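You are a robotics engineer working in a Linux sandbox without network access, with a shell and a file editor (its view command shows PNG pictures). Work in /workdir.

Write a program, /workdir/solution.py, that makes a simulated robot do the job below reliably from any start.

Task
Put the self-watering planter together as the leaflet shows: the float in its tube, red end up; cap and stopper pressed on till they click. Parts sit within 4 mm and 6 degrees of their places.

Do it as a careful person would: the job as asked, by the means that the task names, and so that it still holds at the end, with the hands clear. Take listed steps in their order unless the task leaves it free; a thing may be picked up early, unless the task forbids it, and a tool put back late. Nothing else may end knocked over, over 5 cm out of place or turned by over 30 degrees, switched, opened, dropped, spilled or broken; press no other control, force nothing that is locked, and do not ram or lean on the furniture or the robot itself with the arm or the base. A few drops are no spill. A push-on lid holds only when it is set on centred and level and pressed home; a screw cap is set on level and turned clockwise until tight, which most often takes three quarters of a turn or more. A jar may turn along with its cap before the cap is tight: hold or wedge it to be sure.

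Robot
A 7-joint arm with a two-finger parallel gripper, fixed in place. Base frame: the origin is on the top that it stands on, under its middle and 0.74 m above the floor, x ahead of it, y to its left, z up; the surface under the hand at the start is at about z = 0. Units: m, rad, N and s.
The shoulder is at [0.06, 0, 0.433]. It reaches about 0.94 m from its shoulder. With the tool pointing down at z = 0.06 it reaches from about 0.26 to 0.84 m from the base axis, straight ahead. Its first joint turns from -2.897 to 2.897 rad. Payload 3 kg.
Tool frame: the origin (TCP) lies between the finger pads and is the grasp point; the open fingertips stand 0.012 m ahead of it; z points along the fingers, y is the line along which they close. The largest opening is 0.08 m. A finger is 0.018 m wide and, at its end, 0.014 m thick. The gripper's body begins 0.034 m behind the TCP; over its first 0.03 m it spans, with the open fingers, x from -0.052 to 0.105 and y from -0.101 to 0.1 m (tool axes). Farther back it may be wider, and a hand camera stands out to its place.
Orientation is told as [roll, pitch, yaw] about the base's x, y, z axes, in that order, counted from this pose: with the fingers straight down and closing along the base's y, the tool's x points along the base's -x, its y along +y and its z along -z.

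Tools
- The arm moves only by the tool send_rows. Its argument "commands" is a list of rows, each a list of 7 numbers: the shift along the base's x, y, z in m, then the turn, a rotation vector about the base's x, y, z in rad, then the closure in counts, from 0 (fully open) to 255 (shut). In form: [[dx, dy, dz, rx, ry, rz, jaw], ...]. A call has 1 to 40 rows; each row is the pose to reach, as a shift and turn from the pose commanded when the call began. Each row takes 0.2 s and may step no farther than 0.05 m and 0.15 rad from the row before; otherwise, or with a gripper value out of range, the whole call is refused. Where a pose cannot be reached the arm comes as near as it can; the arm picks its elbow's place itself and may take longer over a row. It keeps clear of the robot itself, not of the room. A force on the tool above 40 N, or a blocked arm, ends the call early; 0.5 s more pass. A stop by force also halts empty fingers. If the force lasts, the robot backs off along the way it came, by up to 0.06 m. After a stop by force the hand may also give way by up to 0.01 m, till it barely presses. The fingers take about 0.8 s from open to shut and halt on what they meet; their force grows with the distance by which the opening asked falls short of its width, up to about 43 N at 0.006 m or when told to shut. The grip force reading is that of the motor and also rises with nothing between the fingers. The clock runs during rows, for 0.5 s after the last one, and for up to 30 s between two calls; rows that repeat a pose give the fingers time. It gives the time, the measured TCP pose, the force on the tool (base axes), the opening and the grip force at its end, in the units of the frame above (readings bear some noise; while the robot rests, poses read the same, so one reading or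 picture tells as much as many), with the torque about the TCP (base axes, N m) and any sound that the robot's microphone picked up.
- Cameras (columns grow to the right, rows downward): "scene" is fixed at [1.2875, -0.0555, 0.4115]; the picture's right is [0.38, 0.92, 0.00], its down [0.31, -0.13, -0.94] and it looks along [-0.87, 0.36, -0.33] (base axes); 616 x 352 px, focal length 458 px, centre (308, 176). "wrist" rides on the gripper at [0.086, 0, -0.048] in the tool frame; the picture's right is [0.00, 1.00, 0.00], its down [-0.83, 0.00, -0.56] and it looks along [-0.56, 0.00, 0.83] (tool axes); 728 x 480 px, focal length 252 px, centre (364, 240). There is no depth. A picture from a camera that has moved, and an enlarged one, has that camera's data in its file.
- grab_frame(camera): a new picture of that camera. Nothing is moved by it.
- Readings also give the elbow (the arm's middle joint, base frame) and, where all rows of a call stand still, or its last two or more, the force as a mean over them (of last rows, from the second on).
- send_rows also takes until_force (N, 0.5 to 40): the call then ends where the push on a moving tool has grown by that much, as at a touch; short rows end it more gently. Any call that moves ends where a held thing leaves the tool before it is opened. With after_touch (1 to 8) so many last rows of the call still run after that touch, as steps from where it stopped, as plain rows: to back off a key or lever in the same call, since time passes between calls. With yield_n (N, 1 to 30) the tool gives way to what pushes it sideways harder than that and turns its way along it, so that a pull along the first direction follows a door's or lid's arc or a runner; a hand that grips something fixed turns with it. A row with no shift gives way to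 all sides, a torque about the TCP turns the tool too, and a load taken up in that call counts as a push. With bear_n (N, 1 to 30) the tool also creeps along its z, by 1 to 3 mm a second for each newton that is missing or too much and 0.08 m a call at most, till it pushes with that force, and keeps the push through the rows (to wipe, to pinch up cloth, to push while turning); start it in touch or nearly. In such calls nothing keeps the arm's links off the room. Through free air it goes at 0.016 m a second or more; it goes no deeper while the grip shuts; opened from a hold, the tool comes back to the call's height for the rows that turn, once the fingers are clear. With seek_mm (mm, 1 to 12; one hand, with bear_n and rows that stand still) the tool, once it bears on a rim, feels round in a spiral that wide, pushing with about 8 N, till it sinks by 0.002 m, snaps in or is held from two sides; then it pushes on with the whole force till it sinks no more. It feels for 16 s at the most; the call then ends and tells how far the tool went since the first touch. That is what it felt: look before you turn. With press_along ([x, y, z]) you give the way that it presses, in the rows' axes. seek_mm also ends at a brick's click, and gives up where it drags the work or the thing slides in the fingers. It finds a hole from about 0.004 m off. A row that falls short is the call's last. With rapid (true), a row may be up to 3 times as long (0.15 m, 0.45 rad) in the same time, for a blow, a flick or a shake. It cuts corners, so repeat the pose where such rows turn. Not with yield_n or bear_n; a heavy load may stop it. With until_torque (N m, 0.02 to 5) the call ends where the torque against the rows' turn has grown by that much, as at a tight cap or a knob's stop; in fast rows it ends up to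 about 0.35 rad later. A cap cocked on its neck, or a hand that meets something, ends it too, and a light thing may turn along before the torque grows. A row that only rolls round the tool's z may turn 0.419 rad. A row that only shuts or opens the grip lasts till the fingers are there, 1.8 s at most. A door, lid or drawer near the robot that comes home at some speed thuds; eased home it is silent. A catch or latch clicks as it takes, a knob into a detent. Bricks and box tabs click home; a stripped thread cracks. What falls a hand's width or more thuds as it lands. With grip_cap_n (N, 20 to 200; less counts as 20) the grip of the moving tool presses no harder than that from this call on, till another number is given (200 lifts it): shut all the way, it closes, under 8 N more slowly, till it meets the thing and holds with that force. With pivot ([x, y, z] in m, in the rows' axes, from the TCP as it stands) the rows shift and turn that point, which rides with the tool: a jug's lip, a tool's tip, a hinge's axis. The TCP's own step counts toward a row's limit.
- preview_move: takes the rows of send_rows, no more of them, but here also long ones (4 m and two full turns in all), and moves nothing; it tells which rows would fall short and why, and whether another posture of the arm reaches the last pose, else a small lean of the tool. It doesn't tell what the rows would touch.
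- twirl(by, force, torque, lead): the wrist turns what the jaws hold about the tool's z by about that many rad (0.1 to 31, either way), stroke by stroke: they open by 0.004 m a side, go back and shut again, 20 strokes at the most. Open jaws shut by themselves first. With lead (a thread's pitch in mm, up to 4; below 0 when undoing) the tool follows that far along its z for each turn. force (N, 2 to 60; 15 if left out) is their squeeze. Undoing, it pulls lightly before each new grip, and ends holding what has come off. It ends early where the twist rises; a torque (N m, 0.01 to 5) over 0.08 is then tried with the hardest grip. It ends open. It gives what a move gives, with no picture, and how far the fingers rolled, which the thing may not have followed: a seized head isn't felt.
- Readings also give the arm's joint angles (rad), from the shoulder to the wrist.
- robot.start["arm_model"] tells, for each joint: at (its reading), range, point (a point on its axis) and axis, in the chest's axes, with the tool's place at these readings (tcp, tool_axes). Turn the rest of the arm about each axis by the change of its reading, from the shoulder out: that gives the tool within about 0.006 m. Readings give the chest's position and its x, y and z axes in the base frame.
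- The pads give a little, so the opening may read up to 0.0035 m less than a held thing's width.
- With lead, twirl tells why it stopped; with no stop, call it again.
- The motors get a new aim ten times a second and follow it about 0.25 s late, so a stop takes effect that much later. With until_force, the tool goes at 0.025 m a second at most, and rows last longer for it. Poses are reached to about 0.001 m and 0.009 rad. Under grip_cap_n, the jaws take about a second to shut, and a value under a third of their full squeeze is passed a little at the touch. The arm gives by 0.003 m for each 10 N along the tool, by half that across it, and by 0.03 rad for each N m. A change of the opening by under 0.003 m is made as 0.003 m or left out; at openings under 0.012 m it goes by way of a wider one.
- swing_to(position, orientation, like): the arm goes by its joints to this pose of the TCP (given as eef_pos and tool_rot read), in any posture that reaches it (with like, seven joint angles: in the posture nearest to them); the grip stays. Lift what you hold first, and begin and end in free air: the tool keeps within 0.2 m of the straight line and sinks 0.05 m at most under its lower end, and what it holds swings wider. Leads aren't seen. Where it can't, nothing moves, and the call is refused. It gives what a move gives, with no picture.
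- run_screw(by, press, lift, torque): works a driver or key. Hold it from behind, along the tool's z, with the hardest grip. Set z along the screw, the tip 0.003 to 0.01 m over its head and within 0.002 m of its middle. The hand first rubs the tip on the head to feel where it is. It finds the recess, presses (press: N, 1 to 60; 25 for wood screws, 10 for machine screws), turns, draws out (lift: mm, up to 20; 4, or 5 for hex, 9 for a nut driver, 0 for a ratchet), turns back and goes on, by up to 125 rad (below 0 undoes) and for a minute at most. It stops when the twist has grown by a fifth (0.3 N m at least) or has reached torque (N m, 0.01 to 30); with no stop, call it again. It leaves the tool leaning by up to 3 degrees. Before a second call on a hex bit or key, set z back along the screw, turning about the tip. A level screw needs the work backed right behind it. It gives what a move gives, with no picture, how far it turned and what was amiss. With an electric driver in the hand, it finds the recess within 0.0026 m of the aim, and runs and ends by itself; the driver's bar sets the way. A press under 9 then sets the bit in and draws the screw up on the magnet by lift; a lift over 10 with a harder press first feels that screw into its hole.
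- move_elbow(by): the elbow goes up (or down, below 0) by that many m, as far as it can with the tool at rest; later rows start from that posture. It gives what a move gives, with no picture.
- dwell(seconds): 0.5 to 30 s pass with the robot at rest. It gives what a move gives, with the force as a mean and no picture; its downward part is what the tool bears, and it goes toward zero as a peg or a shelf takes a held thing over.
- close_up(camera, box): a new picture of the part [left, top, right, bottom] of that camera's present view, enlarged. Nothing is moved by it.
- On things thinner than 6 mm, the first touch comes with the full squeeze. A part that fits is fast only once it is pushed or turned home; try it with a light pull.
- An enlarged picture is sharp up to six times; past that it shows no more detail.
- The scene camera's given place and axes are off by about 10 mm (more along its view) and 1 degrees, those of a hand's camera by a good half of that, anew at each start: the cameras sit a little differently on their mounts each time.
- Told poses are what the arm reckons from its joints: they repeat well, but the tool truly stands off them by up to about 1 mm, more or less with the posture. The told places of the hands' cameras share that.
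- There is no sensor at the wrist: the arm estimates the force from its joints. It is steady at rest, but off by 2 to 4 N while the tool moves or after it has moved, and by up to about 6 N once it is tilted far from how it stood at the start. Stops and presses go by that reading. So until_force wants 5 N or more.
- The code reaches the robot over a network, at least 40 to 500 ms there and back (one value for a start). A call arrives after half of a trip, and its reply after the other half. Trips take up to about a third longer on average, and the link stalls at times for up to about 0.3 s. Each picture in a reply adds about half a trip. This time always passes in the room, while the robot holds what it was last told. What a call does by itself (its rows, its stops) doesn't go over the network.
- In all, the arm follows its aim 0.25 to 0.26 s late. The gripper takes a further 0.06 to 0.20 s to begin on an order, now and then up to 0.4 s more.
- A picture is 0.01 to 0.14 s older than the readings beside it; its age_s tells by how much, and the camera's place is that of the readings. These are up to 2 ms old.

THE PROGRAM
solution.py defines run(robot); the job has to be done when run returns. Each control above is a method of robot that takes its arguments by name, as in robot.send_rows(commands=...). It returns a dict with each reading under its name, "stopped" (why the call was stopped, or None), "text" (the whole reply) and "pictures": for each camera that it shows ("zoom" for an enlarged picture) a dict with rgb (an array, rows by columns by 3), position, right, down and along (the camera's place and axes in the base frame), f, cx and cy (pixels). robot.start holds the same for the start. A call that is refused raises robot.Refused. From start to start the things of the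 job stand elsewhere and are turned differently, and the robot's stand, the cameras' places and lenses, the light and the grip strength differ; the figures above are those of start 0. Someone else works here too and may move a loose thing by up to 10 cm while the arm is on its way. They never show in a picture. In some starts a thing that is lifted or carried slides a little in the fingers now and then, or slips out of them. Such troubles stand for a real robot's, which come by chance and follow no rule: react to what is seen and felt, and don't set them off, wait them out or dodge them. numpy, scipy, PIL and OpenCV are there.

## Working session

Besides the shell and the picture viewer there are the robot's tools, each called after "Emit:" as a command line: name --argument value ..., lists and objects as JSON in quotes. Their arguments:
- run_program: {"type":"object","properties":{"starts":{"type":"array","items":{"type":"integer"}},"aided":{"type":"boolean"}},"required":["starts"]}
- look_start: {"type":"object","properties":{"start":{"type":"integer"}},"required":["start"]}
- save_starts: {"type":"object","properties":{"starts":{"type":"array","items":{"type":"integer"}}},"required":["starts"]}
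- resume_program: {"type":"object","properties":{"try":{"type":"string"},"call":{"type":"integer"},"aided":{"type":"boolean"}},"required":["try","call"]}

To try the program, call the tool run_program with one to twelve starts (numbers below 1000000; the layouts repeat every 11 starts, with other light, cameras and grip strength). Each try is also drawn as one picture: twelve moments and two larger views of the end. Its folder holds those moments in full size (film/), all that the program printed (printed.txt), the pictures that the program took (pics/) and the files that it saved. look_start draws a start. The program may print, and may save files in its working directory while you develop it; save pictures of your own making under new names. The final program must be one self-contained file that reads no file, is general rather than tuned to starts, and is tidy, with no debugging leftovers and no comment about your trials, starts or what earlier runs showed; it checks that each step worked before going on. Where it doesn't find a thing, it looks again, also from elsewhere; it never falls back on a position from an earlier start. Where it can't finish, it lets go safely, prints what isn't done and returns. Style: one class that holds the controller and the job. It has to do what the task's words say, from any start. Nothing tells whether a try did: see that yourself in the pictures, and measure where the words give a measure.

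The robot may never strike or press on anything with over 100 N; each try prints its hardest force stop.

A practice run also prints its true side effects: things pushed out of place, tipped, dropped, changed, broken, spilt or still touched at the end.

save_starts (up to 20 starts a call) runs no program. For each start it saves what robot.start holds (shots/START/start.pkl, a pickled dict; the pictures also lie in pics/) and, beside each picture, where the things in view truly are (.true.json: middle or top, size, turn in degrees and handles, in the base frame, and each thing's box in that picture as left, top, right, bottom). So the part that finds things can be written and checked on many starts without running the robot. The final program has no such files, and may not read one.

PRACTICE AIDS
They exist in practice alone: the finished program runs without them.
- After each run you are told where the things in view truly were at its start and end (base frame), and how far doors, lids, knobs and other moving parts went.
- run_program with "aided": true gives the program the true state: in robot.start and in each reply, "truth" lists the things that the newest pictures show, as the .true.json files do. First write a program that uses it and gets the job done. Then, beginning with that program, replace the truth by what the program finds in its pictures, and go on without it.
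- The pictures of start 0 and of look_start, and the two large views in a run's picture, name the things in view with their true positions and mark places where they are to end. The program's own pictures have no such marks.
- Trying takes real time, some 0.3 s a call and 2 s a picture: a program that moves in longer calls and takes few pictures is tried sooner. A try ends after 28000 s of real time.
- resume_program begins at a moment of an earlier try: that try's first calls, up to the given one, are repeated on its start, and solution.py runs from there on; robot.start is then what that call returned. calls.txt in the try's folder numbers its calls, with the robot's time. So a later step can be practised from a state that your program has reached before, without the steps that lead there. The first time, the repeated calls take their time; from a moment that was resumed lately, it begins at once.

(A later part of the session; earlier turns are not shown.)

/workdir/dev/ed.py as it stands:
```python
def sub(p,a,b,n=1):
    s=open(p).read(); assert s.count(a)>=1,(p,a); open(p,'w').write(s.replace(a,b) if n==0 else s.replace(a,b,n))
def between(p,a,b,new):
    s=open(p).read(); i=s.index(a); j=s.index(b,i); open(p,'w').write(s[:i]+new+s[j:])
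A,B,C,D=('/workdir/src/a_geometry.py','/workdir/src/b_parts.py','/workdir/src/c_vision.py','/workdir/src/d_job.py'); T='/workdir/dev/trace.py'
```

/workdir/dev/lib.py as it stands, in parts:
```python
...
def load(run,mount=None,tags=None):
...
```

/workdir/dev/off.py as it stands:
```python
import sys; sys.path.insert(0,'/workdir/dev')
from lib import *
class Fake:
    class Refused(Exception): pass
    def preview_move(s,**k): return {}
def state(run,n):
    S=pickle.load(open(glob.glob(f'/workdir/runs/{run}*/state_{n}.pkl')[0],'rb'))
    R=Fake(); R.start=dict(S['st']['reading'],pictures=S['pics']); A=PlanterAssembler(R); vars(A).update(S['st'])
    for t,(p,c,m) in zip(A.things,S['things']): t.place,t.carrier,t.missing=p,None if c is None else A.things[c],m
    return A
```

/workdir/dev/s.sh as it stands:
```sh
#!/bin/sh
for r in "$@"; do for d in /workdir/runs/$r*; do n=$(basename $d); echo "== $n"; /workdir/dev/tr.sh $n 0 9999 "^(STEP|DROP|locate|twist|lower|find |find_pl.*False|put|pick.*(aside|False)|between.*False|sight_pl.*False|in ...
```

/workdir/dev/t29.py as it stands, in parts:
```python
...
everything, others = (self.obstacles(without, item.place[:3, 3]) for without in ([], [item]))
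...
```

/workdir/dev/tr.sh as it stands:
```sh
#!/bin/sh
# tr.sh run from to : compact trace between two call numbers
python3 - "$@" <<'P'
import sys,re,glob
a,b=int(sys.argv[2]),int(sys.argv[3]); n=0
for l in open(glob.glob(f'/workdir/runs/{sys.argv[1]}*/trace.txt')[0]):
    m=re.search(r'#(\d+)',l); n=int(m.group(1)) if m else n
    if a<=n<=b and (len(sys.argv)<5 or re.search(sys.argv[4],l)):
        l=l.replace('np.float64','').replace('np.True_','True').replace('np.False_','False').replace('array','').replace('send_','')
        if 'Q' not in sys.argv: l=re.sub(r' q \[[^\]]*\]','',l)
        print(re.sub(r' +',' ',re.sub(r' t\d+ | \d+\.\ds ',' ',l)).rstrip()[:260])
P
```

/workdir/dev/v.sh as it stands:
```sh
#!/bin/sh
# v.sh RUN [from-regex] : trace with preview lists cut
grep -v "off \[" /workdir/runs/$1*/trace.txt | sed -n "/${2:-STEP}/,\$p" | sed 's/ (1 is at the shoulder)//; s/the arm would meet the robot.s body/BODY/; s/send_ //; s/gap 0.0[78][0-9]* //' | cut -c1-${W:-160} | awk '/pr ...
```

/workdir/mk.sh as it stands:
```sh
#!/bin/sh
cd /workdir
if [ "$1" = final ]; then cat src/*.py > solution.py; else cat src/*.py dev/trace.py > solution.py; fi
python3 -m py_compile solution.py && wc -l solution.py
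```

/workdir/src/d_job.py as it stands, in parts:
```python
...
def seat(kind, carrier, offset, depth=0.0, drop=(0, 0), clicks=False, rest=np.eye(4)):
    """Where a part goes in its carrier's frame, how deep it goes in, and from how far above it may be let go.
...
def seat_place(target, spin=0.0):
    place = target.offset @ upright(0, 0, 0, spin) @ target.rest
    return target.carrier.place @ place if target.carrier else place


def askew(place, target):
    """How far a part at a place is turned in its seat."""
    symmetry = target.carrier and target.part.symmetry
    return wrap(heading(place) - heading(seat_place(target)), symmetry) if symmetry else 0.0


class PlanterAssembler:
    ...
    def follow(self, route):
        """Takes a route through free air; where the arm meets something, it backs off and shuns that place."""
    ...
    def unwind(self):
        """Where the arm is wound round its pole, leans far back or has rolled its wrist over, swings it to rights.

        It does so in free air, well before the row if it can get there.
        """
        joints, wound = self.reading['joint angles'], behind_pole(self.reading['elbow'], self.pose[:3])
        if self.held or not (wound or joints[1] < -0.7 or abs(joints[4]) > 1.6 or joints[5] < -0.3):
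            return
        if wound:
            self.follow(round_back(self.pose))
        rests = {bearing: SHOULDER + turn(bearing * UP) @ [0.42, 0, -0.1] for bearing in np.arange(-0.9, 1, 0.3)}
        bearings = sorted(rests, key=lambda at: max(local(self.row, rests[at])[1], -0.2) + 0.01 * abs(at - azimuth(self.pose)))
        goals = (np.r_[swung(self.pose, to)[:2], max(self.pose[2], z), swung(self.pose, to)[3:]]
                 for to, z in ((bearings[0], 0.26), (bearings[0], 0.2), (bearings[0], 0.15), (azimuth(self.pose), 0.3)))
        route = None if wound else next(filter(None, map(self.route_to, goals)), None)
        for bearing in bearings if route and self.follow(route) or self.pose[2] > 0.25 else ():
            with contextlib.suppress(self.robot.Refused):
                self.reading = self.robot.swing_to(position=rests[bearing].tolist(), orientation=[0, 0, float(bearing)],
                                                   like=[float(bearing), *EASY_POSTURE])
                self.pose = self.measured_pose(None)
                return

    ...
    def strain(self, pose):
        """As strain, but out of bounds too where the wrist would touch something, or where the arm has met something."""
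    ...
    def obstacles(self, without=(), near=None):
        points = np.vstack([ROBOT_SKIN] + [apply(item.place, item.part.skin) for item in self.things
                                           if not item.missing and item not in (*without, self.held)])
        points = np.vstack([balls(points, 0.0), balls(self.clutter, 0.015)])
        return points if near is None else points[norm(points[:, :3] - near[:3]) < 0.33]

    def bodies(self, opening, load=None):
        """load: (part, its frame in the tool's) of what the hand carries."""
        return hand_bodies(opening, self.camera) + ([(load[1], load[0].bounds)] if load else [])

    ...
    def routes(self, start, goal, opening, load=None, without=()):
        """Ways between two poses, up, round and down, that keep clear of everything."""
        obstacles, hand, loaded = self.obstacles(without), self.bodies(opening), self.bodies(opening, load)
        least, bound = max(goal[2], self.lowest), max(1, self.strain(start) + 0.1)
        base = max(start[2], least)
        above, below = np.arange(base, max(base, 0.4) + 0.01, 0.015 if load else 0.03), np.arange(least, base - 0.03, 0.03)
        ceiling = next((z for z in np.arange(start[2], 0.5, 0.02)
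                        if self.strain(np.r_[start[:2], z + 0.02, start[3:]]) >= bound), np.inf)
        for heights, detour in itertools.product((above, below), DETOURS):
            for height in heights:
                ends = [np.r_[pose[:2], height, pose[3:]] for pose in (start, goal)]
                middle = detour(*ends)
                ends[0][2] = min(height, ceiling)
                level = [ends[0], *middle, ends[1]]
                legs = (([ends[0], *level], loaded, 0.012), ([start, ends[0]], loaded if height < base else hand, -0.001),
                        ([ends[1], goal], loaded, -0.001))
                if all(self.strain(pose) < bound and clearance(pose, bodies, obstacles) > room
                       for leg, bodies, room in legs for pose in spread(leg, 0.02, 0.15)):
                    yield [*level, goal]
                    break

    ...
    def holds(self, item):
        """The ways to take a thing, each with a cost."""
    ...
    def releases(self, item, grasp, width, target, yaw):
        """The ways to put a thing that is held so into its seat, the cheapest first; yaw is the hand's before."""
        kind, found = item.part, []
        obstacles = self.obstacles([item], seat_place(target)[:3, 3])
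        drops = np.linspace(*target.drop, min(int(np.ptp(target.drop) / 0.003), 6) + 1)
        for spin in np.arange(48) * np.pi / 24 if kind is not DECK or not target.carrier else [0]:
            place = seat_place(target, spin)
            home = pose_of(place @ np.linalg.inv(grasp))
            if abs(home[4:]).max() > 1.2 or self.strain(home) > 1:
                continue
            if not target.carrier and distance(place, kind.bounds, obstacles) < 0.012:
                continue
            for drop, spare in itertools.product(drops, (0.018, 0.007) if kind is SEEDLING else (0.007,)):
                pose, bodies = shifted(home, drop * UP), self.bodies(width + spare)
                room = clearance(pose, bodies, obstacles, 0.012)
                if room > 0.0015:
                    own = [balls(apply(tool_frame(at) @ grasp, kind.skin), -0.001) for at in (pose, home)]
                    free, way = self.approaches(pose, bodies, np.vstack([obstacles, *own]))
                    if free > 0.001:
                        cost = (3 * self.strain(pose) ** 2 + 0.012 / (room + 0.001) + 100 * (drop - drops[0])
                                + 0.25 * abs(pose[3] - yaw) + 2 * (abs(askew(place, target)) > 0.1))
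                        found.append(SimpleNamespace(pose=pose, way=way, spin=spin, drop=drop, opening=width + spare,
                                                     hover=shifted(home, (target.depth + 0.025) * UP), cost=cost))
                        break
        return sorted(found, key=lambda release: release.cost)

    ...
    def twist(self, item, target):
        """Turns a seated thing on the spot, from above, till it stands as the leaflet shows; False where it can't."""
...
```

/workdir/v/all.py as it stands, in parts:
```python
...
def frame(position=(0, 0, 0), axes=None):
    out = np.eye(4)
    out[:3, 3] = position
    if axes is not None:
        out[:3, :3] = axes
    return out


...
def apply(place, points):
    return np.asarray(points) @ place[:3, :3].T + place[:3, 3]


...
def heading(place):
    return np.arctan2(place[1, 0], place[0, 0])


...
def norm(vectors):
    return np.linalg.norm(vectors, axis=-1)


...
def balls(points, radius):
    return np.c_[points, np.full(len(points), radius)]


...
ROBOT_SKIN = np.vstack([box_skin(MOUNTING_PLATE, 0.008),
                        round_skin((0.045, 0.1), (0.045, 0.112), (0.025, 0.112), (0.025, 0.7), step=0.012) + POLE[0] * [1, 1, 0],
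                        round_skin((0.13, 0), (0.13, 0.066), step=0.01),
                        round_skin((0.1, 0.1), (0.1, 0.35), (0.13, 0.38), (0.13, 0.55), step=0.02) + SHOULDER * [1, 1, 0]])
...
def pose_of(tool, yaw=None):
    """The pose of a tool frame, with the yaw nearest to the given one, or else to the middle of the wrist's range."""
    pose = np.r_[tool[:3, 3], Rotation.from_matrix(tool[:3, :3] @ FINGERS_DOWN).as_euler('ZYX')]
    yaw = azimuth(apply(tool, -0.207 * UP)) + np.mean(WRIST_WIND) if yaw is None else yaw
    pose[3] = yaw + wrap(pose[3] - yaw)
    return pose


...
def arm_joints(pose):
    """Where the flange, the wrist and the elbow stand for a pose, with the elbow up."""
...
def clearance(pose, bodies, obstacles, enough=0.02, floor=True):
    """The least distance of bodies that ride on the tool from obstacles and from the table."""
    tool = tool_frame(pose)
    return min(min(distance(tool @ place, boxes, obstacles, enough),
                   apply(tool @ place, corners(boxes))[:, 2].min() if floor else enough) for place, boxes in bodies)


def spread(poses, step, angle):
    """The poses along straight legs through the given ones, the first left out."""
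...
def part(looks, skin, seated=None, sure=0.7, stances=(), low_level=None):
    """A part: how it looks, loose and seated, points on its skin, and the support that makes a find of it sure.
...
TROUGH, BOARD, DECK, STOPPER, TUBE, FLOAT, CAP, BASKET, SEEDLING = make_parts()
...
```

```bash
cd /workdir; cp -r src src_044; dev/s.sh 044 | cut -c1-700; for r in 30 195; do n=$(grep STEP runs/044_start$r/trace.txt | tail -1 | cut -d' ' -f2); W=200 dev/v.sh 044_start$r "STEP $n "; done
```

```text
== 044_start195
 #31deck: noplan L 0.93 [-0.216 0.267 0.012] 0 find #53  deck err[-0.5 0.3 0.3] dyaw0.3 [ 0. -0.3 0.6] #71stopper: [ 0.6 0.3 -1.4] #90tube: [-0.1 0.2 0.9] #107float: [ 0.8 -0.5 30.1] #124cap: between_fingers #131 False cap err[-52.1 -31.5 0. ] L 0.9 [0.356 0.676 0.016] 0 find #143  cap err[-1.6 1.8 0. ] [-0.1 0.6 0.5] #161basket: [-0.1 0.9 -0.3] #178basket: [-0.5 0.5 -1.1] #196seedling: [-0.2 0.8 0.4] inspect #213  seedling err[-1. 0.9 0.7] dyaw-0.4 #213seedling: [ 0.1 0.1 -0.9] inspect #231  seedling err[-2.1 2.2 0.8] dyaw-0.1 
== 044_start30
 #31deck: noplan L 0.98 [-0.208 0.253 0.012] 0 find #52  deck err[ 0.7 0.3 -0.1] dyaw-0.4 [-1.3 -0.3 0.4] #84stopper: [ 0. 0.4 -1.7] #103tube: [-0.3 0.1 -0.4] #120float: [-0.1 -0.4 30.8] #137cap: [0.1 0.1 0. ] #155basket: [-0.1 -0.1 -1.1] #172basket: [ 0.1 0.4 -0.9] #190seedling: [ 0.2 0.8 -0. ] inspect #207  seedling err[ 1. -1.1 0.4] dyaw0.0 #207seedling: [-0.4 0.3 4.8] inspect #225  seedling err[0. 1.9 0.6] dyaw0.1 twist #225 False seedling err[0. 1.9 0.6] dyaw0.1 
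Not done: a seedling is in its place, but is turned askew.
== 044_start52
 #4 REFUSED swing_to it found no way there; nothing moved #5 REFUSED swing_to it found no way there; nothing moved #6 REFUSED swing_to it found no way there; nothing moved #7 REFUSED swing_to it found no way there; nothing moved #8 REFUSED swing_to it found no way there; nothing moved #9 REFUSED swing_to it found no way there; nothing moved #10 REFUSED swing_to it found no way there; nothing moved #57 REFUSED swing_to it found no way there; nothing moved #58 REFUSED swing_to it found no way there; nothing moved #59 REFUSED swing_to it found no way there; nothing moved #60 REFUSED swing_to it found no way there; nothing moved #61 REFUSED swing_to it found no way there; nothing moved #62 REFUS
Not done: a seedling is in its place, but is turned askew.
== 044_start74
 #31deck: noplan L 0.99 [-0.211 0.27 0.012] 0 find #68  deck err[ 0.1 -0.2 0.4] dyaw0.3 #81 LEFT L 0.98 [-0.208 0.304 0.012] 0 find #100  deck err[ 0.7 -0.2 0.4] dyaw0.4 [0.6 0.6 0.1] #118stopper: [ 0.2 0.1 -1.6] #137tube: [ 0.1 -0.7 -0.1] #154float: [-0.1 0.4 30.7] #171cap: [0.2 0.2 0.6] #189basket: [-0. 0.2 -1. ] #206basket: [-0. 0.1 -0.8] #224seedling: [ 0.1 0.7 -0.1] inspect #241  seedling err[-0.5 -0. 0.6] dyaw-0.2 #241seedling: [ 0. -0.7 4.5] inspect #259  seedling err[ 0.6 -0. 0.6] dyaw0.1 twist #259 False seedling err[ 0.6 -0. 0.6] dyaw0.1 
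Not done: a seedling is in its place, but is turned askew.
STEP #207 seedling
plan #208 10.3s ('seedling', (array([0.299, 0.744, 0.067, 3.924, 0.66 , 0.   ]), np.float64(0.055), array([-0.435, -0.432,  0.79 ]), np.float64(5.65)))
   #209 t563 [0.065 0.476 0.157] [1.28 0.   0.  ] gap 0.0546 F [0.9, 1.1, -0.1] q [ 1.8  0.4 -0.2  2.5  0.3  0.3  0.1]    
   #210 t569 [0.233 0.683 0.158] [-2.79  0.55  0.  ] gap 0.0546 F [0.0, 0.8, -0.4] q [ 1.6  0.8 -0.3  1.7 -0.7  0.5 -1.5]    
   #211 t572 [0.275 0.72  0.11 ] [-2.37  0.66 -0.01] gap 0.0546 F [-0.6, 1.1, -0.4] q [ 1.5  1.  -0.4  1.6 -0.9  0.1 -1.6]    
refresh #212 0.2s (True, 'seedling@[0.3   0.746 0.056] err[1.5 1.3 0.3] dyaw0.0 tilt0.0/0')
   #213 t573 [0.276 0.721 0.111] [-2.36  0.66  0.  ] gap 0.0546 F [-0.6, 0.8, -0.2] q [ 1.5  1.  -0.4  1.5 -0.9  0.1 -1.6]    
   #214 t577 [0.299 0.745 0.067] [-2.35  0.66  0.  ] gap 0.0546 F [-0.3, 0.3, -0.2] q [ 1.4  1.2 -0.3  1.3 -0.9  0.1 -1.7] 7   
between_fingers #215 0.1s (np.True_, 'seedling@[0.3   0.746 0.056] err[1.5 1.3 0.3] dyaw0.0 tilt0.0/0')
   #216 t579 [0.299 0.745 0.067] [-2.35  0.66  0.  ] gap 0.0344 F [-0.3, 0.4, -0.1] q [ 1.4  1.2 -0.3  1.3 -0.9  0.1 -1.7]    
   #217 t580 [0.299 0.745 0.107] [-2.36  0.66  0.  ] gap 0.0344 F [-0.5, -0.6, -1.0] q [ 1.4  1.1 -0.3  1.4 -0.9  0.2 -1.7]    
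pick #217 11.7s (True, 'seedling', '')
low_way #217 0.6s [[0.3, 0.74, 0.11, 3.93], [0.13, 0.58, 0.11, 3.93]]
   #219 t593 [-0.033  0.423  0.158] [-1.74  0.66  0.  ] gap 0.0344 F [-0.2, 0.4, -0.1] q [ 1.4  0.3  0.4  2.6 -2.4  0.5 -0.5]    
sight_load #220 0.1s ('seedling@[-0.032  0.424  0.147] err[ 0.6  2.2 -0.4] dyaw-0.5 tilt0.1/0', np.float64(0.79))
sight_planter #220 0.1s (np.True_, 'deck@[0.018 0.451 0.07 ] err[1.5 1.5 0.5] dyaw-0.5 tilt0.0/0')
   #221 t595 [-0.032  0.423  0.137] [-1.74  0.66 -0.01] gap 0.0344 F [0.1, -0.1, -1.0] q [ 1.4  0.4  0.4  2.5 -2.5  0.5 -0.4] 15   
   #222 t600 [-0.033  0.424  0.096] [-1.74  0.66  0.  ] gap 0.0344 F [0.5, 1.5, 0.4] q [ 1.4  0.5  0.4  2.5 -2.5  0.6 -0.4] 6   
lower #222 0.0s (True, 'seedling', array([-0.4,  0.3,  4.8]), 4, array([ 4.55,  0.66, -0.  ]))
   #223 t601 [-0.033  0.424  0.096] [-1.73  0.65  0.  ] gap 0.0546 F [0.4, 1.8, 0.7] q [ 1.4  0.5  0.4  2.5 -2.5  0.6 -0.4]    
   #224 t604 [-0.039  0.385  0.147] [-1.73  0.65  0.  ] gap 0.0546 F [0.1, 1.1, -1.2] q [ 1.4  0.3  0.4  2.7 -2.4  0.5 -0.4]    
insert #224 3.0s (True, 'seedling')
inspect #225 0.1s (True, 'seedling@[-0.033  0.425  0.08 ] err[0.  1.9 0.6] dyaw0.1 tilt0.0/0', array([-0.9,  0.2, -0.1]))
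twist #225 7.5s (False, 'seedling@[-0.033  0.425  0.08 ] err[0.  1.9 0.6] dyaw0.1 tilt0.0/0')
STEP #213 seedling
plan #214 9.8s ('seedling', (array([0.296, 0.744, 0.067, 3.923, 0.66 , 0.   ]), np.float64(0.055), array([-0.435, -0.432,  0.79 ]), np.float64(5.65)))
   #215 t620 [0.065 0.479 0.158] [1.3  0.03 0.  ] gap 0.0543 F [0.7, -1.3, -0.6] q [ 1.9  0.4 -0.3  2.4  0.3  0.4  0.1]    
   #216 t626 [0.23  0.684 0.158] [-2.8   0.55  0.  ] gap 0.0543 F [0.4, -2.2, 0.0] q [ 1.6  0.8 -0.3  1.7 -0.6  0.5 -1.5]    
   #217 t629 [0.272 0.721 0.111] [-2.36  0.66 -0.  ] gap 0.0543 F [0.3, -2.4, 0.1] q [ 1.6  1.  -0.4  1.6 -0.9  0.1 -1.6]    
refresh #218 0.2s (True, 'seedling@[0.297 0.746 0.056] err[-1.8  1.3  0.2] dyaw-0.0 tilt0.0/0')
   #219 t631 [0.272 0.722 0.11 ] [-2.36  0.66 -0.  ] gap 0.0543 F [0.8, -3.1, -1.8] q [ 1.6  1.  -0.4  1.6 -0.9  0.1 -1.6]    
   #220 t635 [0.295 0.745 0.068] [-2.36  0.66 -0.  ] gap 0.0543 F [-0.5, -3.0, -0.8] q [ 1.5  1.2 -0.3  1.3 -0.8  0.1 -1.7] 7   
between_fingers #221 0.1s (np.True_, 'seedling@[0.297 0.746 0.056] err[-1.8  1.3  0.2] dyaw-0.0 tilt0.0/0')
   #222 t637 [0.295 0.745 0.068] [-2.36  0.66 -0.  ] gap 0.0343 F [-0.5, -3.1, -0.7] q [ 1.5  1.2 -0.3  1.3 -0.8  0.1 -1.7]    
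   #223 t639 [0.296 0.745 0.106] [-2.36  0.65  0.  ] gap 0.0343 F [0.3, -2.5, -2.1] q [ 1.4  1.1 -0.3  1.4 -0.8  0.2 -1.7]    
pick #223 11.1s (True, 'seedling', '')
low_way #223 0.7s [[0.3, 0.75, 0.11, 3.92], [0.13, 0.58, 0.11, 3.92]]
   #225 t651 [-0.036  0.423  0.159] [-2.66  0.66  0.  ] gap 0.0343 F [0.9, -2.3, 1.0] q [ 2.   0.3 -0.   2.5 -1.3  0.7 -0.5]    
sight_load #226 0.1s ('seedling@[-0.035  0.426  0.147] err[-0.7  2.2 -0.5] dyaw-0.7 tilt0.2/1', np.float64(0.65))
sight_planter #226 0.1s (np.True_, 'deck@[0.016 0.45  0.071] err[-0.6  1.3  0.6] dyaw-0.4 tilt0.0/0')
   #227 t654 [-0.035  0.421  0.137] [-2.66  0.66 -0.  ] gap 0.0343 F [1.3, -3.0, 0.5] q [ 2.   0.4 -0.   2.5 -1.3  0.7 -0.5] 15   
   #228 t660 [-0.035  0.422  0.09 ] [-2.66  0.66 -0.  ] gap 0.0343 F [0.6, -0.4, 1.0] q [ 2.   0.5 -0.   2.4 -1.4  0.6 -0.3] 6  row 22: touch 
lower #228 0.0s (True, 'seedling', array([ 0.1,  0.1, -0.9]), 0, array([ 3.63,  0.66, -0.  ]))
   #229 t661 [-0.035  0.422  0.09 ] [-2.66  0.66 -0.  ] gap 0.0554 F [0.8, -0.1, 0.3] q [ 2.   0.5 -0.   2.4 -1.4  0.6 -0.3]    
   #230 t663 [-0.071  0.403  0.142] [-2.66  0.66 -0.  ] gap 0.0554 F [-0.5, -1.7, 0.8] q [ 2.   0.4  0.1  2.5 -1.3  0.7 -0.4]    
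insert #230 3.0s (True, 'seedling')
inspect #231 0.1s (True, 'seedling@[-0.034  0.424  0.08 ] err[-2.1  2.2  0.8] dyaw-0.1 tilt0.0/0', array([-0.5, -0.3, -0. ]))
   #233 t670 [-0.017  0.396  0.282] [-2.1  0.4 -0. ] gap 0.0554 F [1.9, -1.1, -1.6] q [-0.1  0.7  1.8  2.8 -1.5  0.9 -1.3]    
```

```bash
cd /workdir/dev; cat > t53.py <<'E'
from off import *
import sys
np.set_printoptions(precision=3,suppress=True,linewidth=200)
for run,n in (('044_start30',207),('044_start74',241),('044_start195',213)):
    A=state(run,n); it=[t for t in A.things if t.part is SEEDLING and not t.carrier][0]
    bs=[t for t in A.things if t.part is BASKET]; b=max(bs,key=lambda t:norm(t.place[:2,3]-A.tube.place[:2,3]))
    target=seat(SEEDLING,b,(0,0,0.004),0.042,(0,0.0045))
    H=sorted(A.holds(it),key=lambda h:h.cost); print(run,len(H),[(round(h.cost,1),h.pose[3:5].round(2).tolist()) for h in H[:6]])
    h=[h for h in H if abs(h.pose[4]-0.66)<0.01][0]
    for spin in (0,np.pi):
        place=seat_place(target,spin); home=pose_of(place@np.linalg.inv(h.grasp)); 
        print('  ',home,'strain',round(A.strain(home),2),round(strain(home,A.row),2),'wrist',arm_joints(home)[1], 'clutter',norm(A.clutter-arm_joints(home)[1]).min())
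        for name,ob in (('robot',balls(ROBOT_SKIN,0)),('clutter',balls(A.clutter,.015)),*[(t.part.name,balls(apply(t.place,t.part.skin),0)) for t in A.things if t.carrier]):
            c=[round(float(clearance(home,[bb],ob)),4) for bb in A.bodies(h.width+0.007)]
            if min(c)<0.01: print('      ',name,c)
    print('  rel',[(round(r.cost,1),round(r.pose[3],2)) for r in A.releases(it,h.grasp,h.width,target,h.pose[3])])
E
python3 t53.py
```

```text
044_start30 25 [(np.float64(1.2), [3.92, 0.8]), (np.float64(1.3), [3.92, 0.87]), (np.float64(2.2), [3.92, 0.66]), (np.float64(12.8), [1.57, 0.0]), (np.float64(12.8), [1.7, 0.0]), (np.float64(12.8), [1.83, 0.0])]
   [-0.034  0.424  0.09   3.624  0.66   0.   ] strain 0.69 0.69 wrist [-0.104  0.288  0.255] clutter 0.2675503543786276
       basket [0.0014, 0.02, 0.02]
   [-0.031  0.425  0.09   0.482  0.66   0.   ] strain 0 0 wrist [0.093 0.4   0.277] clutter 0.3173632153476403
       deck [0.0095, 0.02, 0.02]
       stopper [-0.0033, 0.02, 0.02]
       basket [0.0011, 0.02, 0.02]
       seedling [0.0032, 0.02, 0.02]
  rel [(np.float64(4.5), np.float64(4.54)), (np.float64(4.5), np.float64(4.41)), (np.float64(5.0), np.float64(1.01)), (np.float64(5.0), np.float64(4.02)), (np.float64(5.2), np.float64(3.62)), (np.float64(5.3), np.float64(-0.04)), (np.float64(5.3), np.float64(3.89)), (np.float64(5.3), np.float64(2.71)), (np.float64(5.5), np.float64(2.84)), (np.float64(5.6), np.float64(3.75)), (np.float64(5.6), np.float64(4.8)), (np.float64(5.7), np.float64(2.18)), (np.float64(5.7), np.float64(-0.17)), (np.float64(5.9), np.float64(3.49)), (np.float64(5.9), np.float64(3.23)), (np.float64(6.0), np.float64(3.36)), (np.float64(6.1), np.float64(2.45)), (np.float64(6.3), np.float64(4.93)), (np.float64(6.5), np.float64(1.14)), (np.float64(6.5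), np.float64(5.06)), (np.float64(6.6), np.float64(2.31)), (np.float64(6.6), np.float64(4.15)), (np.float64(6.8), np.float64(4.28)), (np.float64(7.0), np.float64(4.67)), (np.float64(7.6), np.float64(3.1)), (np.float64(7.8), np.float64(2.58)), (np.float64(7.8), np.float64(2.97)), (np.float64(8.0), np.float64(0.87)), (np.float64(8.0), np.float64(0.09))]
044_start74 25 [(np.float64(1.2), [3.93, 0.8]), (np.float64(1.3), [3.93, 0.87]), (np.float64(2.2), [3.93, 0.66]), (np.float64(12.6), [1.57, 0.0]), (np.float64(12.6), [1.7, 0.0]), (np.float64(12.6), [1.83, 0.0])]
   [-0.034  0.421  0.09   3.625  0.66  -0.   ] strain 0.69 0.69 wrist [-0.103  0.285  0.255] clutter 0.27225614866759146
       basket [0.0014, 0.02, 0.02]
   [-0.03   0.423  0.09   0.484  0.66  -0.   ] strain 0 0 wrist [0.093 0.398 0.277] clutter 0.3079341930266279
       deck [0.0095, 0.02, 0.02]
       stopper [-0.0034, 0.02, 0.02]
       basket [0.0011, 0.02, 0.02]
       seedling [0.0029, 0.02, 0.02]
  rel [(np.float64(4.5), np.float64(4.54)), (np.float64(4.5), np.float64(4.41)), (np.float64(5.0), np.float64(1.01)), (np.float64(5.1), np.float64(4.02)), (np.float64(5.2), np.float64(3.63)), (np.float64(5.3), np.float64(-0.04)), (np.float64(5.3), np.float64(3.89)), (np.float64(5.4), np.float64(2.71)), (np.float64(5.5), np.float64(4.8)), (np.float64(5.5), np.float64(2.84)), (np.float64(5.6), np.float64(3.76)), (np.float64(5.9), np.float64(2.19)), (np.float64(5.9), np.float64(3.49)), (np.float64(5.9), np.float64(2.45)), (np.float64(5.9), np.float64(3.23)), (np.float64(6.0), np.float64(3.36)), (np.float64(6.0), np.float64(4.93)), (np.float64(6.2), np.float64(1.14)), (np.float64(6.2), np.float64(-0.17)), (np.float64(6.4), np.float64(2.32)), (np.float64(6.5), np.float64(5.07)), (np.float64(6.6), np.float64(4.15)), (np.float64(6.8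), np.float64(4.28)), (np.float64(7.0), np.float64(4.67)), (np.float64(7.6), np.float64(2.58)), (np.float64(7.6), np.float64(3.1)), (np.float64(7.9), np.float64(2.97)), (np.float64(7.9), np.float64(0.88))]
044_start195 25 [(np.float64(1.2), [3.92, 0.8]), (np.float64(1.3), [3.92, 0.87]), (np.float64(2.2), [3.92, 0.66]), (np.float64(12.7), [1.57, 0.0]), (np.float64(12.7), [1.7, 0.0]), (np.float64(12.7), [1.83, 0.0])]
   [-0.036  0.423  0.091  3.623  0.66  -0.   ] strain 0.7 0.7 wrist [-0.106  0.288  0.256] clutter 0.27430596259778817
       basket [0.0014, 0.02, 0.02]
   [-0.033  0.425  0.091  0.481  0.66  -0.   ] strain 0 0 wrist [0.091 0.4   0.276] clutter 0.2964447196714425
       deck [0.0095, 0.02, 0.02]
       stopper [-0.0039, 0.02, 0.02]
       basket [0.0011, 0.02, 0.02]
       seedling [0.003, 0.02, 0.02]
  rel [(np.float64(4.5), np.float64(4.54)), (np.float64(4.5), np.float64(4.41)), (np.float64(5.0), np.float64(1.0)), (np.float64(5.1), np.float64(4.02)), (np.float64(5.2), np.float64(3.62)), (np.float64(5.3), np.float64(4.93)), (np.float64(5.4), np.float64(3.88)), (np.float64(5.4), np.float64(4.8)), (np.float64(5.4), np.float64(2.71)), (np.float64(5.5), np.float64(-0.04)), (np.float64(5.6), np.float64(2.84)), (np.float64(5.6), np.float64(3.75)), (np.float64(5.6), np.float64(2.44)), (np.float64(5.6), np.float64(1.14)), (np.float64(5.8), np.float64(5.06)), (np.float64(5.9), np.float64(2.31)), (np.float64(5.9), np.float64(3.49)), (np.float64(6.0), np.float64(3.23)), (np.float64(6.0), np.float64(3.36)), (np.float64(6.2), np.float64(2.18)), (np.float64(6.5), np.float64(-0.17)), (np.float64(6.6), np.float64(4.15)), (np.float64(6.8), np.float64(4.67)), (np.float64(6.8), np.float64(4.28)), (np.float64(7.2), np.float64(0.87)), (np.float64(7.5), np.float64(2.58)), (np.float64(7.7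), np.float64(3.1)), (np.float64(7.9), np.float64(2.97))]
```

```bash
cd /workdir/dev; cat > t54.py <<'E'
from off import *
np.set_printoptions(precision=3,suppress=True,linewidth=200)
for run,n in (('044_start30',207),):
    A=state(run,n); it=[t for t in A.things if t.part is SEEDLING and not t.carrier][0]
    bs=[t for t in A.things if t.part is BASKET]; b=max(bs,key=lambda t:norm(t.place[:2,3]-A.tube.place[:2,3]))
    target=seat(SEEDLING,b,(0,0,0.004),0.042,(0,0.0045))
    for sp in (0.9,-0.9,0.3):
      it.place=seat_place(target,sp); angle=-askew(it.place,target)
      H=sorted(A.holds(it),key=lambda h:h.cost); print(sp,len(H))
      for h in H:
        if abs(h.pose[4])>0.3: continue
        poses=spread([h.pose,h.pose+[0,0,0,angle,0,0]],1,0.1); out=[]
        for t in A.things:
            if t.carrier:
                c=min(clearance(p,A.bodies(h.width),balls(apply(t.place,t.part.skin),0)) for p in poses)
                if c<0.004: out.append((t.part.name,round(float(c),4)))
        print('  ',h.pose[3:],round(A.strain(poses[-1]),2),out)
E
python3 t54.py; cd ..; grep -v "preview\|REFUS" runs/044_start52/trace.txt | head -24 | cut -c1-200; grep -c REFUS runs/044_start52/trace.txt
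```

```text
0.9 36
   [0.597 0.    0.   ] 0.93 []
   [0.466 0.    0.   ] 1.17 []
   [0.335 0.    0.   ] 1.41 []
   [0.204 0.    0.   ] 1.64 [('seedling', 0.0029)]
   [2.691 0.    0.   ] 0 [('seedling', 0.0027)]
   [2.822 0.    0.   ] 0 [('seedling', 0.0027)]
   [2.953 0.    0.   ] 0 [('seedling', 0.0027)]
   [3.084 0.    0.   ] 0 [('seedling', 0.0028)]
   [3.215 0.    0.   ] 0 [('seedling', 0.0027)]
   [3.346 0.    0.   ] 0 [('seedling', 0.0029)]
   [3.477 0.    0.   ] 0 []
   [3.608 0.    0.   ] 0 []
   [3.738 0.    0.   ] 0 []
   [0.073 0.    0.   ] 1.88 [('seedling', 0.0027)]
   [0.335 0.    0.   ] 1.41 []
   [0.204 0.    0.   ] 1.64 [('seedling', 0.0029)]
   [2.691 0.    0.   ] 0 [('seedling', 0.0027)]
   [2.822 0.    0.   ] 0 [('seedling', 0.0027)]
   [2.953 0.    0.   ] 0 [('seedling', 0.0027)]
   [3.084 0.    0.   ] 0 [('seedling', 0.0028)]
   [3.215 0.    0.   ] 0 [('seedling', 0.0027)]
   [3.346 0.    0.   ] 0 [('seedling', 0.0029)]
   [3.477 0.    0.   ] 0 []
   [0.073 0.    0.   ] 1.88 [('seedling', 0.0027)]
   [2.56 0.   0.  ] 0 [('seedling', 0.0027)]
   [-0.058  0.     0.   ] 2.12 [('seedling', 0.0028)]
   [2.56 0.   0.  ] 0 [('seedling', 0.0027)]
   [-0.058  0.     0.   ] 2.12 [('seedling', 0.0028)]
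   [-0.189  0.     0.   ] 2.36 [('seedling', 0.0027)]
   [2.429 0.    0.   ] 0 [('seedling', 0.0028)]
   [-0.189  0.     0.   ] 2.36 [('seedling', 0.0027)]
   [-0.319  0.     0.   ] 2.6 [('seedling', 0.0027)]
   [-0.319  0.     0.   ] 2.6 [('seedling', 0.0027)]
   [2.429 0.    0.   ] 0 [('seedling', 0.0028)]
-0.9 42
   [1.284 0.    0.   ] 0 [('seedling', 0.0029)]
   [1.153 0.    0.   ] 0 [('seedling', 0.0031)]
   [1.415 0.    0.   ] 0 [('seedling', 0.0027)]
   [1.022 0.    0.   ] 0 [('seedling', 0.0034)]
   [0.891 0.    0.   ] 0 [('seedling', 0.0034)]
   [0.76 0.   0.  ] 0 [('seedling', 0.0031)]
   [0.629 0.    0.   ] 0 [('seedling', 0.0039)]
   [0.499 0.    0.   ] 0 []
   [0.368 0.    0.   ] 0 []
   [3.509 0.    0.   ] 0 []
   [3.64 0.   0.  ] 0 []
   [3.771 0.    0.   ] 0 [('seedling', 0.0039)]
   [3.902 0.    0.   ] 0 [('seedling', 0.0031)]
   [1.284 0.    0.   ] 0 [('seedling', 0.0029)]
   [4.033 0.    0.   ] 0 [('seedling', 0.0034)]
   [1.153 0.    0.   ] 0 [('seedling', 0.0031)]
   [1.415 0.    0.   ] 0 [('seedling', 0.0027)]
   [4.164 0.    0.   ] 0.24 [('seedling', 0.0032)]
   [1.022 0.    0.   ] 0 [('seedling', 0.0034)]
   [4.295 0.    0.   ] 0.47 [('seedling', 0.0031)]
   [0.891 0.    0.   ] 0 [('seedling', 0.0034)]
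   [4.426 0.    0.   ] 0.71 [('seedling', 0.0029)]
   [0.76 0.   0.  ] 0 [('seedling', 0.0031)]
   [4.556 0.    0.   ] 0.95 [('seedling', 0.0027)]
   [0.629 0.    0.   ] 0 [('seedling', 0.0039)]
   [3.771 0.    0.   ] 0 [('seedling', 0.0039)]
   [3.902 0.    0.   ] 0 [('seedling', 0.0031)]
   [4.033 0.    0.   ] 0 [('seedling', 0.0034)]
   [4.164 0.    0.   ] 0.24 [('seedling', 0.0032)]
   [4.295 0.    0.   ] 0.47 [('seedling', 0.0031)]
   [4.426 0.    0.   ] 0.71 [('seedling', 0.0029)]
   [4.556 0.    0.   ] 0.95 [('seedling', 0.0027)]
   [1.546 0.    0.   ] 0 [('seedling', 0.0028)]
   [1.546 0.    0.   ] 0 [('seedling', 0.0028)]
   [4.687 0.    0.   ] 1.19 [('seedling', 0.0029)]
   [1.677 0.    0.   ] 0 [('seedling', 0.0028)]
   [4.687 0.    0.   ] 1.19 [('seedling', 0.0029)]
   [4.818 0.    0.   ] 1.43 [('seedling', 0.0027)]
   [1.677 0.    0.   ] 0 [('seedling', 0.0028)]
   [4.818 0.    0.   ] 1.43 [('seedling', 0.0027)]
0.3 27
   [2.746 0.    0.   ] 0 [('seedling', 0.0029)]
   [2.615 0.    0.   ] 0 [('seedling', 0.0028)]
   [2.877 0.    0.   ] 0 []
   [3.008 0.    0.   ] 0 []
   [3.138 0.    0.   ] 0 []
   [2.615 0.    0.   ] 0 [('seedling', 0.0028)]
   [2.746 0.    0.   ] 0 [('seedling', 0.0029)]
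   [2.877 0.    0.   ] 0 []
   [-0.003  0.     0.   ] 0.93 []
   [-0.134  0.     0.   ] 1.17 []
   [1.568 0.    0.   ] 0 []
   [4.709 0.    0.   ] 0 []
   [2.353 0.    0.   ] 0 [('seedling', 0.0028)]
   [2.091 0.    0.   ] 0 [('seedling', 0.0032)]
   [1.96 0.   0.  ] 0 [('seedling', 0.0034)]
   [2.484 0.    0.   ] 0 [('seedling', 0.0029)]
   [-0.265  0.     0.   ] 1.41 []
   [2.222 0.    0.   ] 0 [('seedling', 0.0028)]
   [5.102 0.    0.   ] 0 [('seedling', 0.0034)]
   [-0.265  0.     0.   ] 1.41 []
   [1.829 0.    0.   ] 0 [('seedling', 0.0034)]
   [5.233 0.    0.   ] 0 [('seedling', 0.0034)]
   [4.971 0.    0.   ] 0 [('seedling', 0.0034)]
   [2.484 0.    0.   ] 0 [('seedling', 0.0029)]
   [5.364 0.    0.   ] 0.24 [('seedling', 0.0027)]
   #1 t1 send_ [-0.277  0.487  0.281] [0. 0. 0.] gap 0.0799 F [-0.1, 0.1, 0.0] q [ 0.2 -0.9  1.8  2.   1.   1.1  1.6]    
      off [0.1, 0.1, 0.0, -2.0, 0.0, 0.0]
   #3 t8 send_ [-0.244 -0.289  0.295] [ 1.73  0.   -0.  ] gap 0.0799 F [0.3, -0.6, -0.4] q [ 2.5 -0.9  1.4  2.5  1.1  1.1  1.4]    
      off [0.4, -0.3, -0.1, 4.6, 0.0, -4.0]
   #56 t23 send_ [-0.245 -0.289  0.3  ] [ 1.73  0.   -0.  ] gap 0.0799 F [-0.3, 0.1, -0.2] q [ 2.5 -1.   1.4  2.5  1.1  1.2  1.4]    
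      off [-0.3, -0.1, -0.1, -2.0, 2.0, -0.0]
   #98 t34 send_ [-0.245 -0.289  0.3  ] [ 1.73  0.   -0.  ] gap 0.0799 F [-0.4, 0.2, -0.1] q [ 2.5 -0.9  1.4  2.5  1.1  1.2  1.4]    
      off [-0.0, 0.0, -0.1, 0.0, 0.0, 0.0]
   #152 t50 send_ [-0.245 -0.289  0.3  ] [ 1.73  0.   -0.  ] gap 0.0799 F [-0.4, 0.1, 0.0] q [ 2.5 -0.9  1.4  2.5  1.1  1.2  1.4]    
      off [-0.0, 0.0, -0.1, 0.0, 0.0, 0.0]
   #159 t57 swing [0.321 0.329 0.333] [ 0.9 -0.   0. ] gap 0.0799 F [-0.3, 0.4, -0.2] q [ 0.9 -0.2  0.   2.6  0.   0.8 -0. ]    
   #161 t63 send_ [0.151 0.677 0.223] [ 2.88  0.4  -0.01] gap 0.0799 F [-1.7, -0.1, 0.5] q [ 1.3  0.7  0.3  1.6 -0.7  1.1 -1. ]    
      off [-0.8, 0.6, 0.2, -1.8, 5.0, -7.0]
study #162 1.4s [-9.8, -0.9, -7.1, 'trough', 'deck']
   #164 t70 send_ [0.233 0.583 0.223] [-1.83  0.4   0.01] gap 0.0799 F [-0.7, 0.5, -0.2] q [ 0.7  0.5  0.5  2.2 -1.   0.2 -2.4]    
      off [0.3, -0.3, 0.6, -1.4, 0.0, 7.0]
study #165 0.7s [-8.8, -0.6, -7.3, 'deck']
   #167 t75 send_ [0.032 0.385 0.347] [-1.83  0.2  -0.  ] gap 0.0799 F [-0.6, -0.7, -1.5] q [ 1.1 -0.5  0.6  2.8  0.4  0.6 -3.1]    
      off [0.3, -0.5, -0.5, -1.4, 2.0, -3.0]
   #169 t76 send_ [0.07  0.374 0.348] [-1.83  0.2  -0.  ] gap 0.0799 F [-0.4, -0.7, -0.3] q [ 1.1 -0.6  0.5  2.9  0.4  0.6 -3.1]    
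      off [0.3, -0.1, 0.2, 0.0, -3.0, 1.0]
study #170 1.1s [-8.5, 0.8, -6.9]
   #172 t84 send_ [0.19  0.665 0.223] [2.88 0.4  0.  ] gap 0.0799 F [-0.2, -0.2, -1.4] q [ 1.   0.8  0.5  1.6 -0.9  1.1 -0.9]    
      off [-0.9, 0.2, 0.2, 3.2, 1.0, 2.0]
27
```

```bash
cd /workdir/dev; cat > t55.py <<'E'
from off import *
np.set_printoptions(precision=3,suppress=True,linewidth=200)
A=state('044_start30',207); it=[t for t in A.things if t.part is SEEDLING and not t.carrier][0]
bs=[t for t in A.things if t.part is BASKET]; b=max(bs,key=lambda t:norm(t.place[:2,3]-A.tube.place[:2,3]))
target=seat(SEEDLING,b,(0,0,0.004),0.042,(0,0.0045))
L=pickle.load(open('/workdir/runs/044_start30/log.pkl','rb'))[-1]
for t,(n,p) in zip(A.things,L['places']): t.place=p
A.pose=np.array([-0.039,0.385,0.147,4.55,0.65,0]); A.reading['finger_gap']=0.0546
print(it.place[:3,3],heading(it.place),askew(it.place,target),seat_place(target)[:3,3],[t.place[2,3] for t in A.things])
for dz in (0,0.001,-0.004):
  it.place=frame((0,0,dz))@it.place
  H=[h for h in A.holds(it) if abs(h.pose[4])<0.3]; print(len(H),A.strain(A.pose))
  for h in sorted(H,key=lambda h:h.cost)[:3]: print(h.pose,h.cost,next(A.routes(A.pose,h.hover,0.055),None) is not None)
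print(A.twist.__name__)
E
python3 t55.py
```

```text
[-0.032  0.425  0.032] 1.3954958824109427 0.9162978572970228 [-0.032  0.425  0.032] [np.float64(3.025772651159464e-05), np.float64(0.058471222391645664), np.float64(0.07347122239164562), np.float64(0.10397122239164562), np.float64(0.013971222391645713), np.float64(3.4694469519536138e-18), np.float64(0.009971222391645718), np.float64(0.02847122239164579), np.float64(0.028471222391645783), np.float64(0.032471222391645786), np.float64(0.03219407138768823)]
34 0.19253933457931488
[-0.032  0.425  0.093  3.752  0.     0.   ] 10.679830962739674 False
[-0.032  0.425  0.093  3.621  0.     0.   ] 10.692920932129631 False
[-0.032  0.425  0.093  3.49   0.     0.   ] 10.706010901519589 False
34 0.19253933457931488
[-0.032  0.425  0.094  3.752  0.     0.   ] 10.491595668622026 False
[-0.032  0.425  0.094  3.621  0.     0.   ] 10.504685638011983 False
[-0.032  0.425  0.094  3.49   0.     0.   ] 10.51777560740194 False
32 0.19253933457931488
[-0.032  0.425  0.09   3.752  0.     0.   ] 11.746497629406345 False
[-0.032  0.425  0.09   3.621  0.     0.   ] 11.759587598796303 False
[-0.032  0.425  0.09   3.49   0.     0.   ] 11.77267756818626 False
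twist
```

```bash
cd /workdir; python3 - <<'E'
exec(open('dev/ed.py').read())
sub(D,'''        least, bound = max(goal[2], self.lowest)''','''        if not load:
            obstacles[:len(ROBOT_SKIN), 3] = clearance(start, hand, obstacles[:len(ROBOT_SKIN)], floor=False) - 0.02
        least, bound = max(goal[2], self.lowest)''')
sub(D,'''        """Ways between two poses, up, round and down, that keep clear of everything."""''','''        """Ways between two poses, up, round and down, that keep clear of everything.

        The empty hand may pass the robot itself about as closely as it stands at the start.
        """''')
sub(D,"+ 2 * (abs(askew(place, target)) > 0.1))","+ 5 * (abs(askew(place, target)) > 0.1))")
sub(D,"for bearing in bearings if route and self.follow(route) or self.pose[2] > 0.25 else ():","for bearing in bearings * (9 if wound else 1) if route and self.follow(route) or self.pose[2] > 0.25 else ():")
E
./mk.sh; cd dev; sed -i 's/^for dz.*/print(clearance(A.pose,A.bodies(0.055),balls(ROBOT_SKIN,0)))\nfor dz in (0,):/' t55.py; python3 t55.py
```

```text
2104 solution.py
[-0.032  0.425  0.032] 1.3954958824109427 0.9162978572970228 [-0.032  0.425  0.032] [np.float64(3.025772651159464e-05), np.float64(0.058471222391645664), np.float64(0.07347122239164562), np.float64(0.10397122239164562), np.float64(0.013971222391645713), np.float64(3.4694469519536138e-18), np.float64(0.009971222391645718), np.float64(0.02847122239164579), np.float64(0.028471222391645783), np.float64(0.032471222391645786), np.float64(0.03219407138768823)]
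0.010960615254819273
34 0.19253933457931488
[-0.032  0.425  0.093  3.752  0.     0.   ] 10.679830962739674 True
[-0.032  0.425  0.093  3.621  0.     0.   ] 10.692920932129631 True
[-0.032  0.425  0.093  3.49   0.     0.   ] 10.706010901519589 True
twist
```

```bash
cd /workdir; for f in src/*.py; do awk -v f=$f 'length>120{print f":"NR": "$0}' $f; done; python3 - <<'E'
import re,ast
s=''.join(open(f'/workdir/src/{n}.py').read() for n in ('a_geometry','b_parts','c_vision','d_job'))
t=ast.parse(s)
names=[n.name for n in ast.walk(t) if isinstance(n,ast.FunctionDef)]+[x.id for n in t.body if isinstance(n,ast.Assign) for y in n.targets for x in ast.walk(y) if isinstance(x,ast.Name)]
print([n for n in names if len(re.findall(r'\b'+n+r'\b',s))<2])
E
python3 -m pyflakes --version 2>&1 | head -1
```

```text
src/a_geometry.py:149:                         round_skin((0.045, 0.1), (0.045, 0.112), (0.025, 0.112), (0.025, 0.7), step=0.012) + POLE[0] * [1, 1, 0],
src/a_geometry.py:151:                         round_skin((0.1, 0.1), (0.1, 0.35), (0.13, 0.38), (0.13, 0.55), step=0.02) + SHOULDER * [1, 1, 0]])
src/a_geometry.py:240:             (frame((0.06, 0, -0.08), turn([0, -0.58, 0])), np.array([box((-0.04, 0.04), (-0.012, 0.012), (-0.01, 0.01))]))]
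src/b_parts.py:19:                            core=(solids[0][0].min(0) + solids[0][0].max(0)) / 2, size=np.ptp(solids[0][0], axis=0), middle=points[:, 2].max() / 2 * UP)
src/b_parts.py:101:                     np.vstack([round_skin((0.0144, 0), *crown, (0.002, 0.053), (0.002, 0.078)), leaf, leaf * [1, -1, 1]]),
src/b_parts.py:104:                     stances=((0, 0.8, 0.041), (0.15, 0.87, 0.041), (0.3, 0.73, 0.041), (1, 0.66, 0.043), (9, 0.0, 0.0485)),
src/b_parts.py:172:         stances = [(0.6 * abs(lean) + rank, lean, level) for rank, level in levels for lean in np.arange(-3.1, 3.15, 0.1)]
src/b_parts.py:207:     """The pose in which the shut hand, turned by these angles, stands on the ground just behind a thing to push it that way."""
src/b_parts.py:222:     """The pose in which the open hand, turned by these angles, dips its lower fingertip into a hole of the lying deck."""
src/c_vision.py:265:         scores[cells[tiles == tile]] = contrast(view, looks, frame(group.mean(0)) @ rest, group - group.mean(0), {looks.colour})
src/c_vision.py:270:     return glass_fill([view], looks, grid + apply(rest, looks.core), Rotation.from_matrix([rest[:3, :3]] * len(grid))) - 0.2
src/c_vision.py:298:         gain = max(contrast(view, looks, turned)[0] for view in views) - max(contrast(view, looks, place)[0] for view in views)
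src/c_vision.py:335:                 total += np.where(in_sight(view, points), sample(likeness(view, colour), project(view, points)), 0.4) @ weights
src/c_vision.py:352:         inside, outside = (sample(likeness(view, 'smooth'), project(view, rim + step * outward)) for step in (-0.003, 0.002))
src/c_vision.py:410:     """Fits the camera's mount to the open fingers and to things, with their places; sightings are (thing, its views)."""
src/d_job.py:124:         bearings = sorted(rests, key=lambda at: max(local(self.row, rests[at])[1], -0.2) + 0.01 * abs(at - azimuth(self.pose)))
src/d_job.py:161:         """As strain, but out of bounds too where the wrist would touch something, or where the arm has met something."""
src/d_job.py:195:         above, below = np.arange(base, max(base, 0.4) + 0.01, 0.015 if load else 0.03), np.arange(least, base - 0.03, 0.03)
src/d_job.py:204:                 legs = (([ends[0], *level], loaded, 0.012), ([start, ends[0]], loaded if height < base else hand, -0.001),
src/d_job.py:214:         routes = ([*first, *route] for route in self.routes([self.pose, *first][-1], goal, self.reading['finger_gap'], load))
src/d_job.py:351:             room = clearance(pose, bodies, others, floor=False) if path else self.approaches(pose, bodies, others, False)[0]
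src/d_job.py:377:                 return SimpleNamespace(pose=pose, hover=hover, route=route, lift=drag, way=back, opening=0.08, target=None,
src/d_job.py:421:         """Holds for a thing: to take it to its seat, if one is given, else to bring it to where it can be taken better."""
src/d_job.py:429:         yield from (self.plan(item, aside, holds) for aside in asides if tilt(item.place) < 0.5 or tilt(aside.rest) > 0.1)
src/d_job.py:438:         counts = [sum(self.approaches(*hold, balls(apply(other.place, other.part.skin), 0.0))[0] < 0.002 for hold in holds)
src/d_job.py:443:         """Places on the bare table before the row to put a thing down: nearer to upright if it can be, else as it lay."""
src/d_job.py:467:             pixels = project(SimpleNamespace(eye=tool @ self.camera @ self.mount, f=whole['f'], centre=size / 2), around)
src/d_job.py:497:         found = detect(view, item.part, rests, near, radius, self.ground if item.part.size[0] < 0.1 else lambda point: 0.0)
src/d_job.py:498:         return [(quality, place) for quality, place in found if all(norm(other - place[:3, 3]) > 0.025 for other in others)]
src/d_job.py:590:         if self.board.missing and not self.float.missing and self.adopt(view, self.board, self.float.place[:3, 3], 0.15):
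src/d_job.py:610:             item.place = align(near, item.part, item.place, (0.01, 0.01, 0, 0, 0, 0.05 * bool(item.part.symmetry)), 0.008)
src/d_job.py:614:         finds = [item for item in self.things if item.part not in (TROUGH, BOARD, DECK) and not (item.missing or item.carrier)]
src/d_job.py:624:         known = np.vstack([ROBOT_SKIN] + [apply(item.place, item.part.skin) for item in self.things if not item.missing])
src/d_job.py:648:             hints = sorted((hint for hint in hints if hint[0] > 0.4 * kind.sure and all(norm(hint[2] - spot) > 0.02 for spot in tried)),
src/d_job.py:681:             if not self.hover_over(np.r_[base.place[:2, 3], 0.07], range_, yaw, max(self.pose[4], 0) if self.held else 0.4):
src/d_job.py:693:                 if base is self.trough and not self.held and self.hover_over(place[:3, 3] + 0.07 * UP, 0.25, self.pose[3] + np.pi):
src/d_job.py:717:             return outline(view, TROUGH, self.trough.place).share < 0.15 or contrast(view, TROUGH, self.trough.place)[0] > 0.12
src/d_job.py:723:         return seen or support(view, TROUGH, align([view], TROUGH, self.trough.place, (0.002, 0.002, 0, 0, 0, 0.01))) > 0.4
src/d_job.py:885:                 self.move([np.r_[self.pose[:2], level - 0.002 - 0.0004 * force, self.pose[3:]]], 0.001, until_force=force)
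src/d_job.py:902:             self.move([shifted(self.pose, -apply(self.load_place(), item.part.skin)[:, 2].min() * UP)], 0.005, until_force=6)
src/d_job.py:928:         """Puts aside a thing that keeps the hand from this one, or else pushes it into the open; False where it can't."""
src/d_job.py:942:             item = item or min(loose, key=lambda other: (failed.count(other), other.missing or norm(other.place[:2, 3])))
['__init__']
python3.13: No module named pyflakes
```

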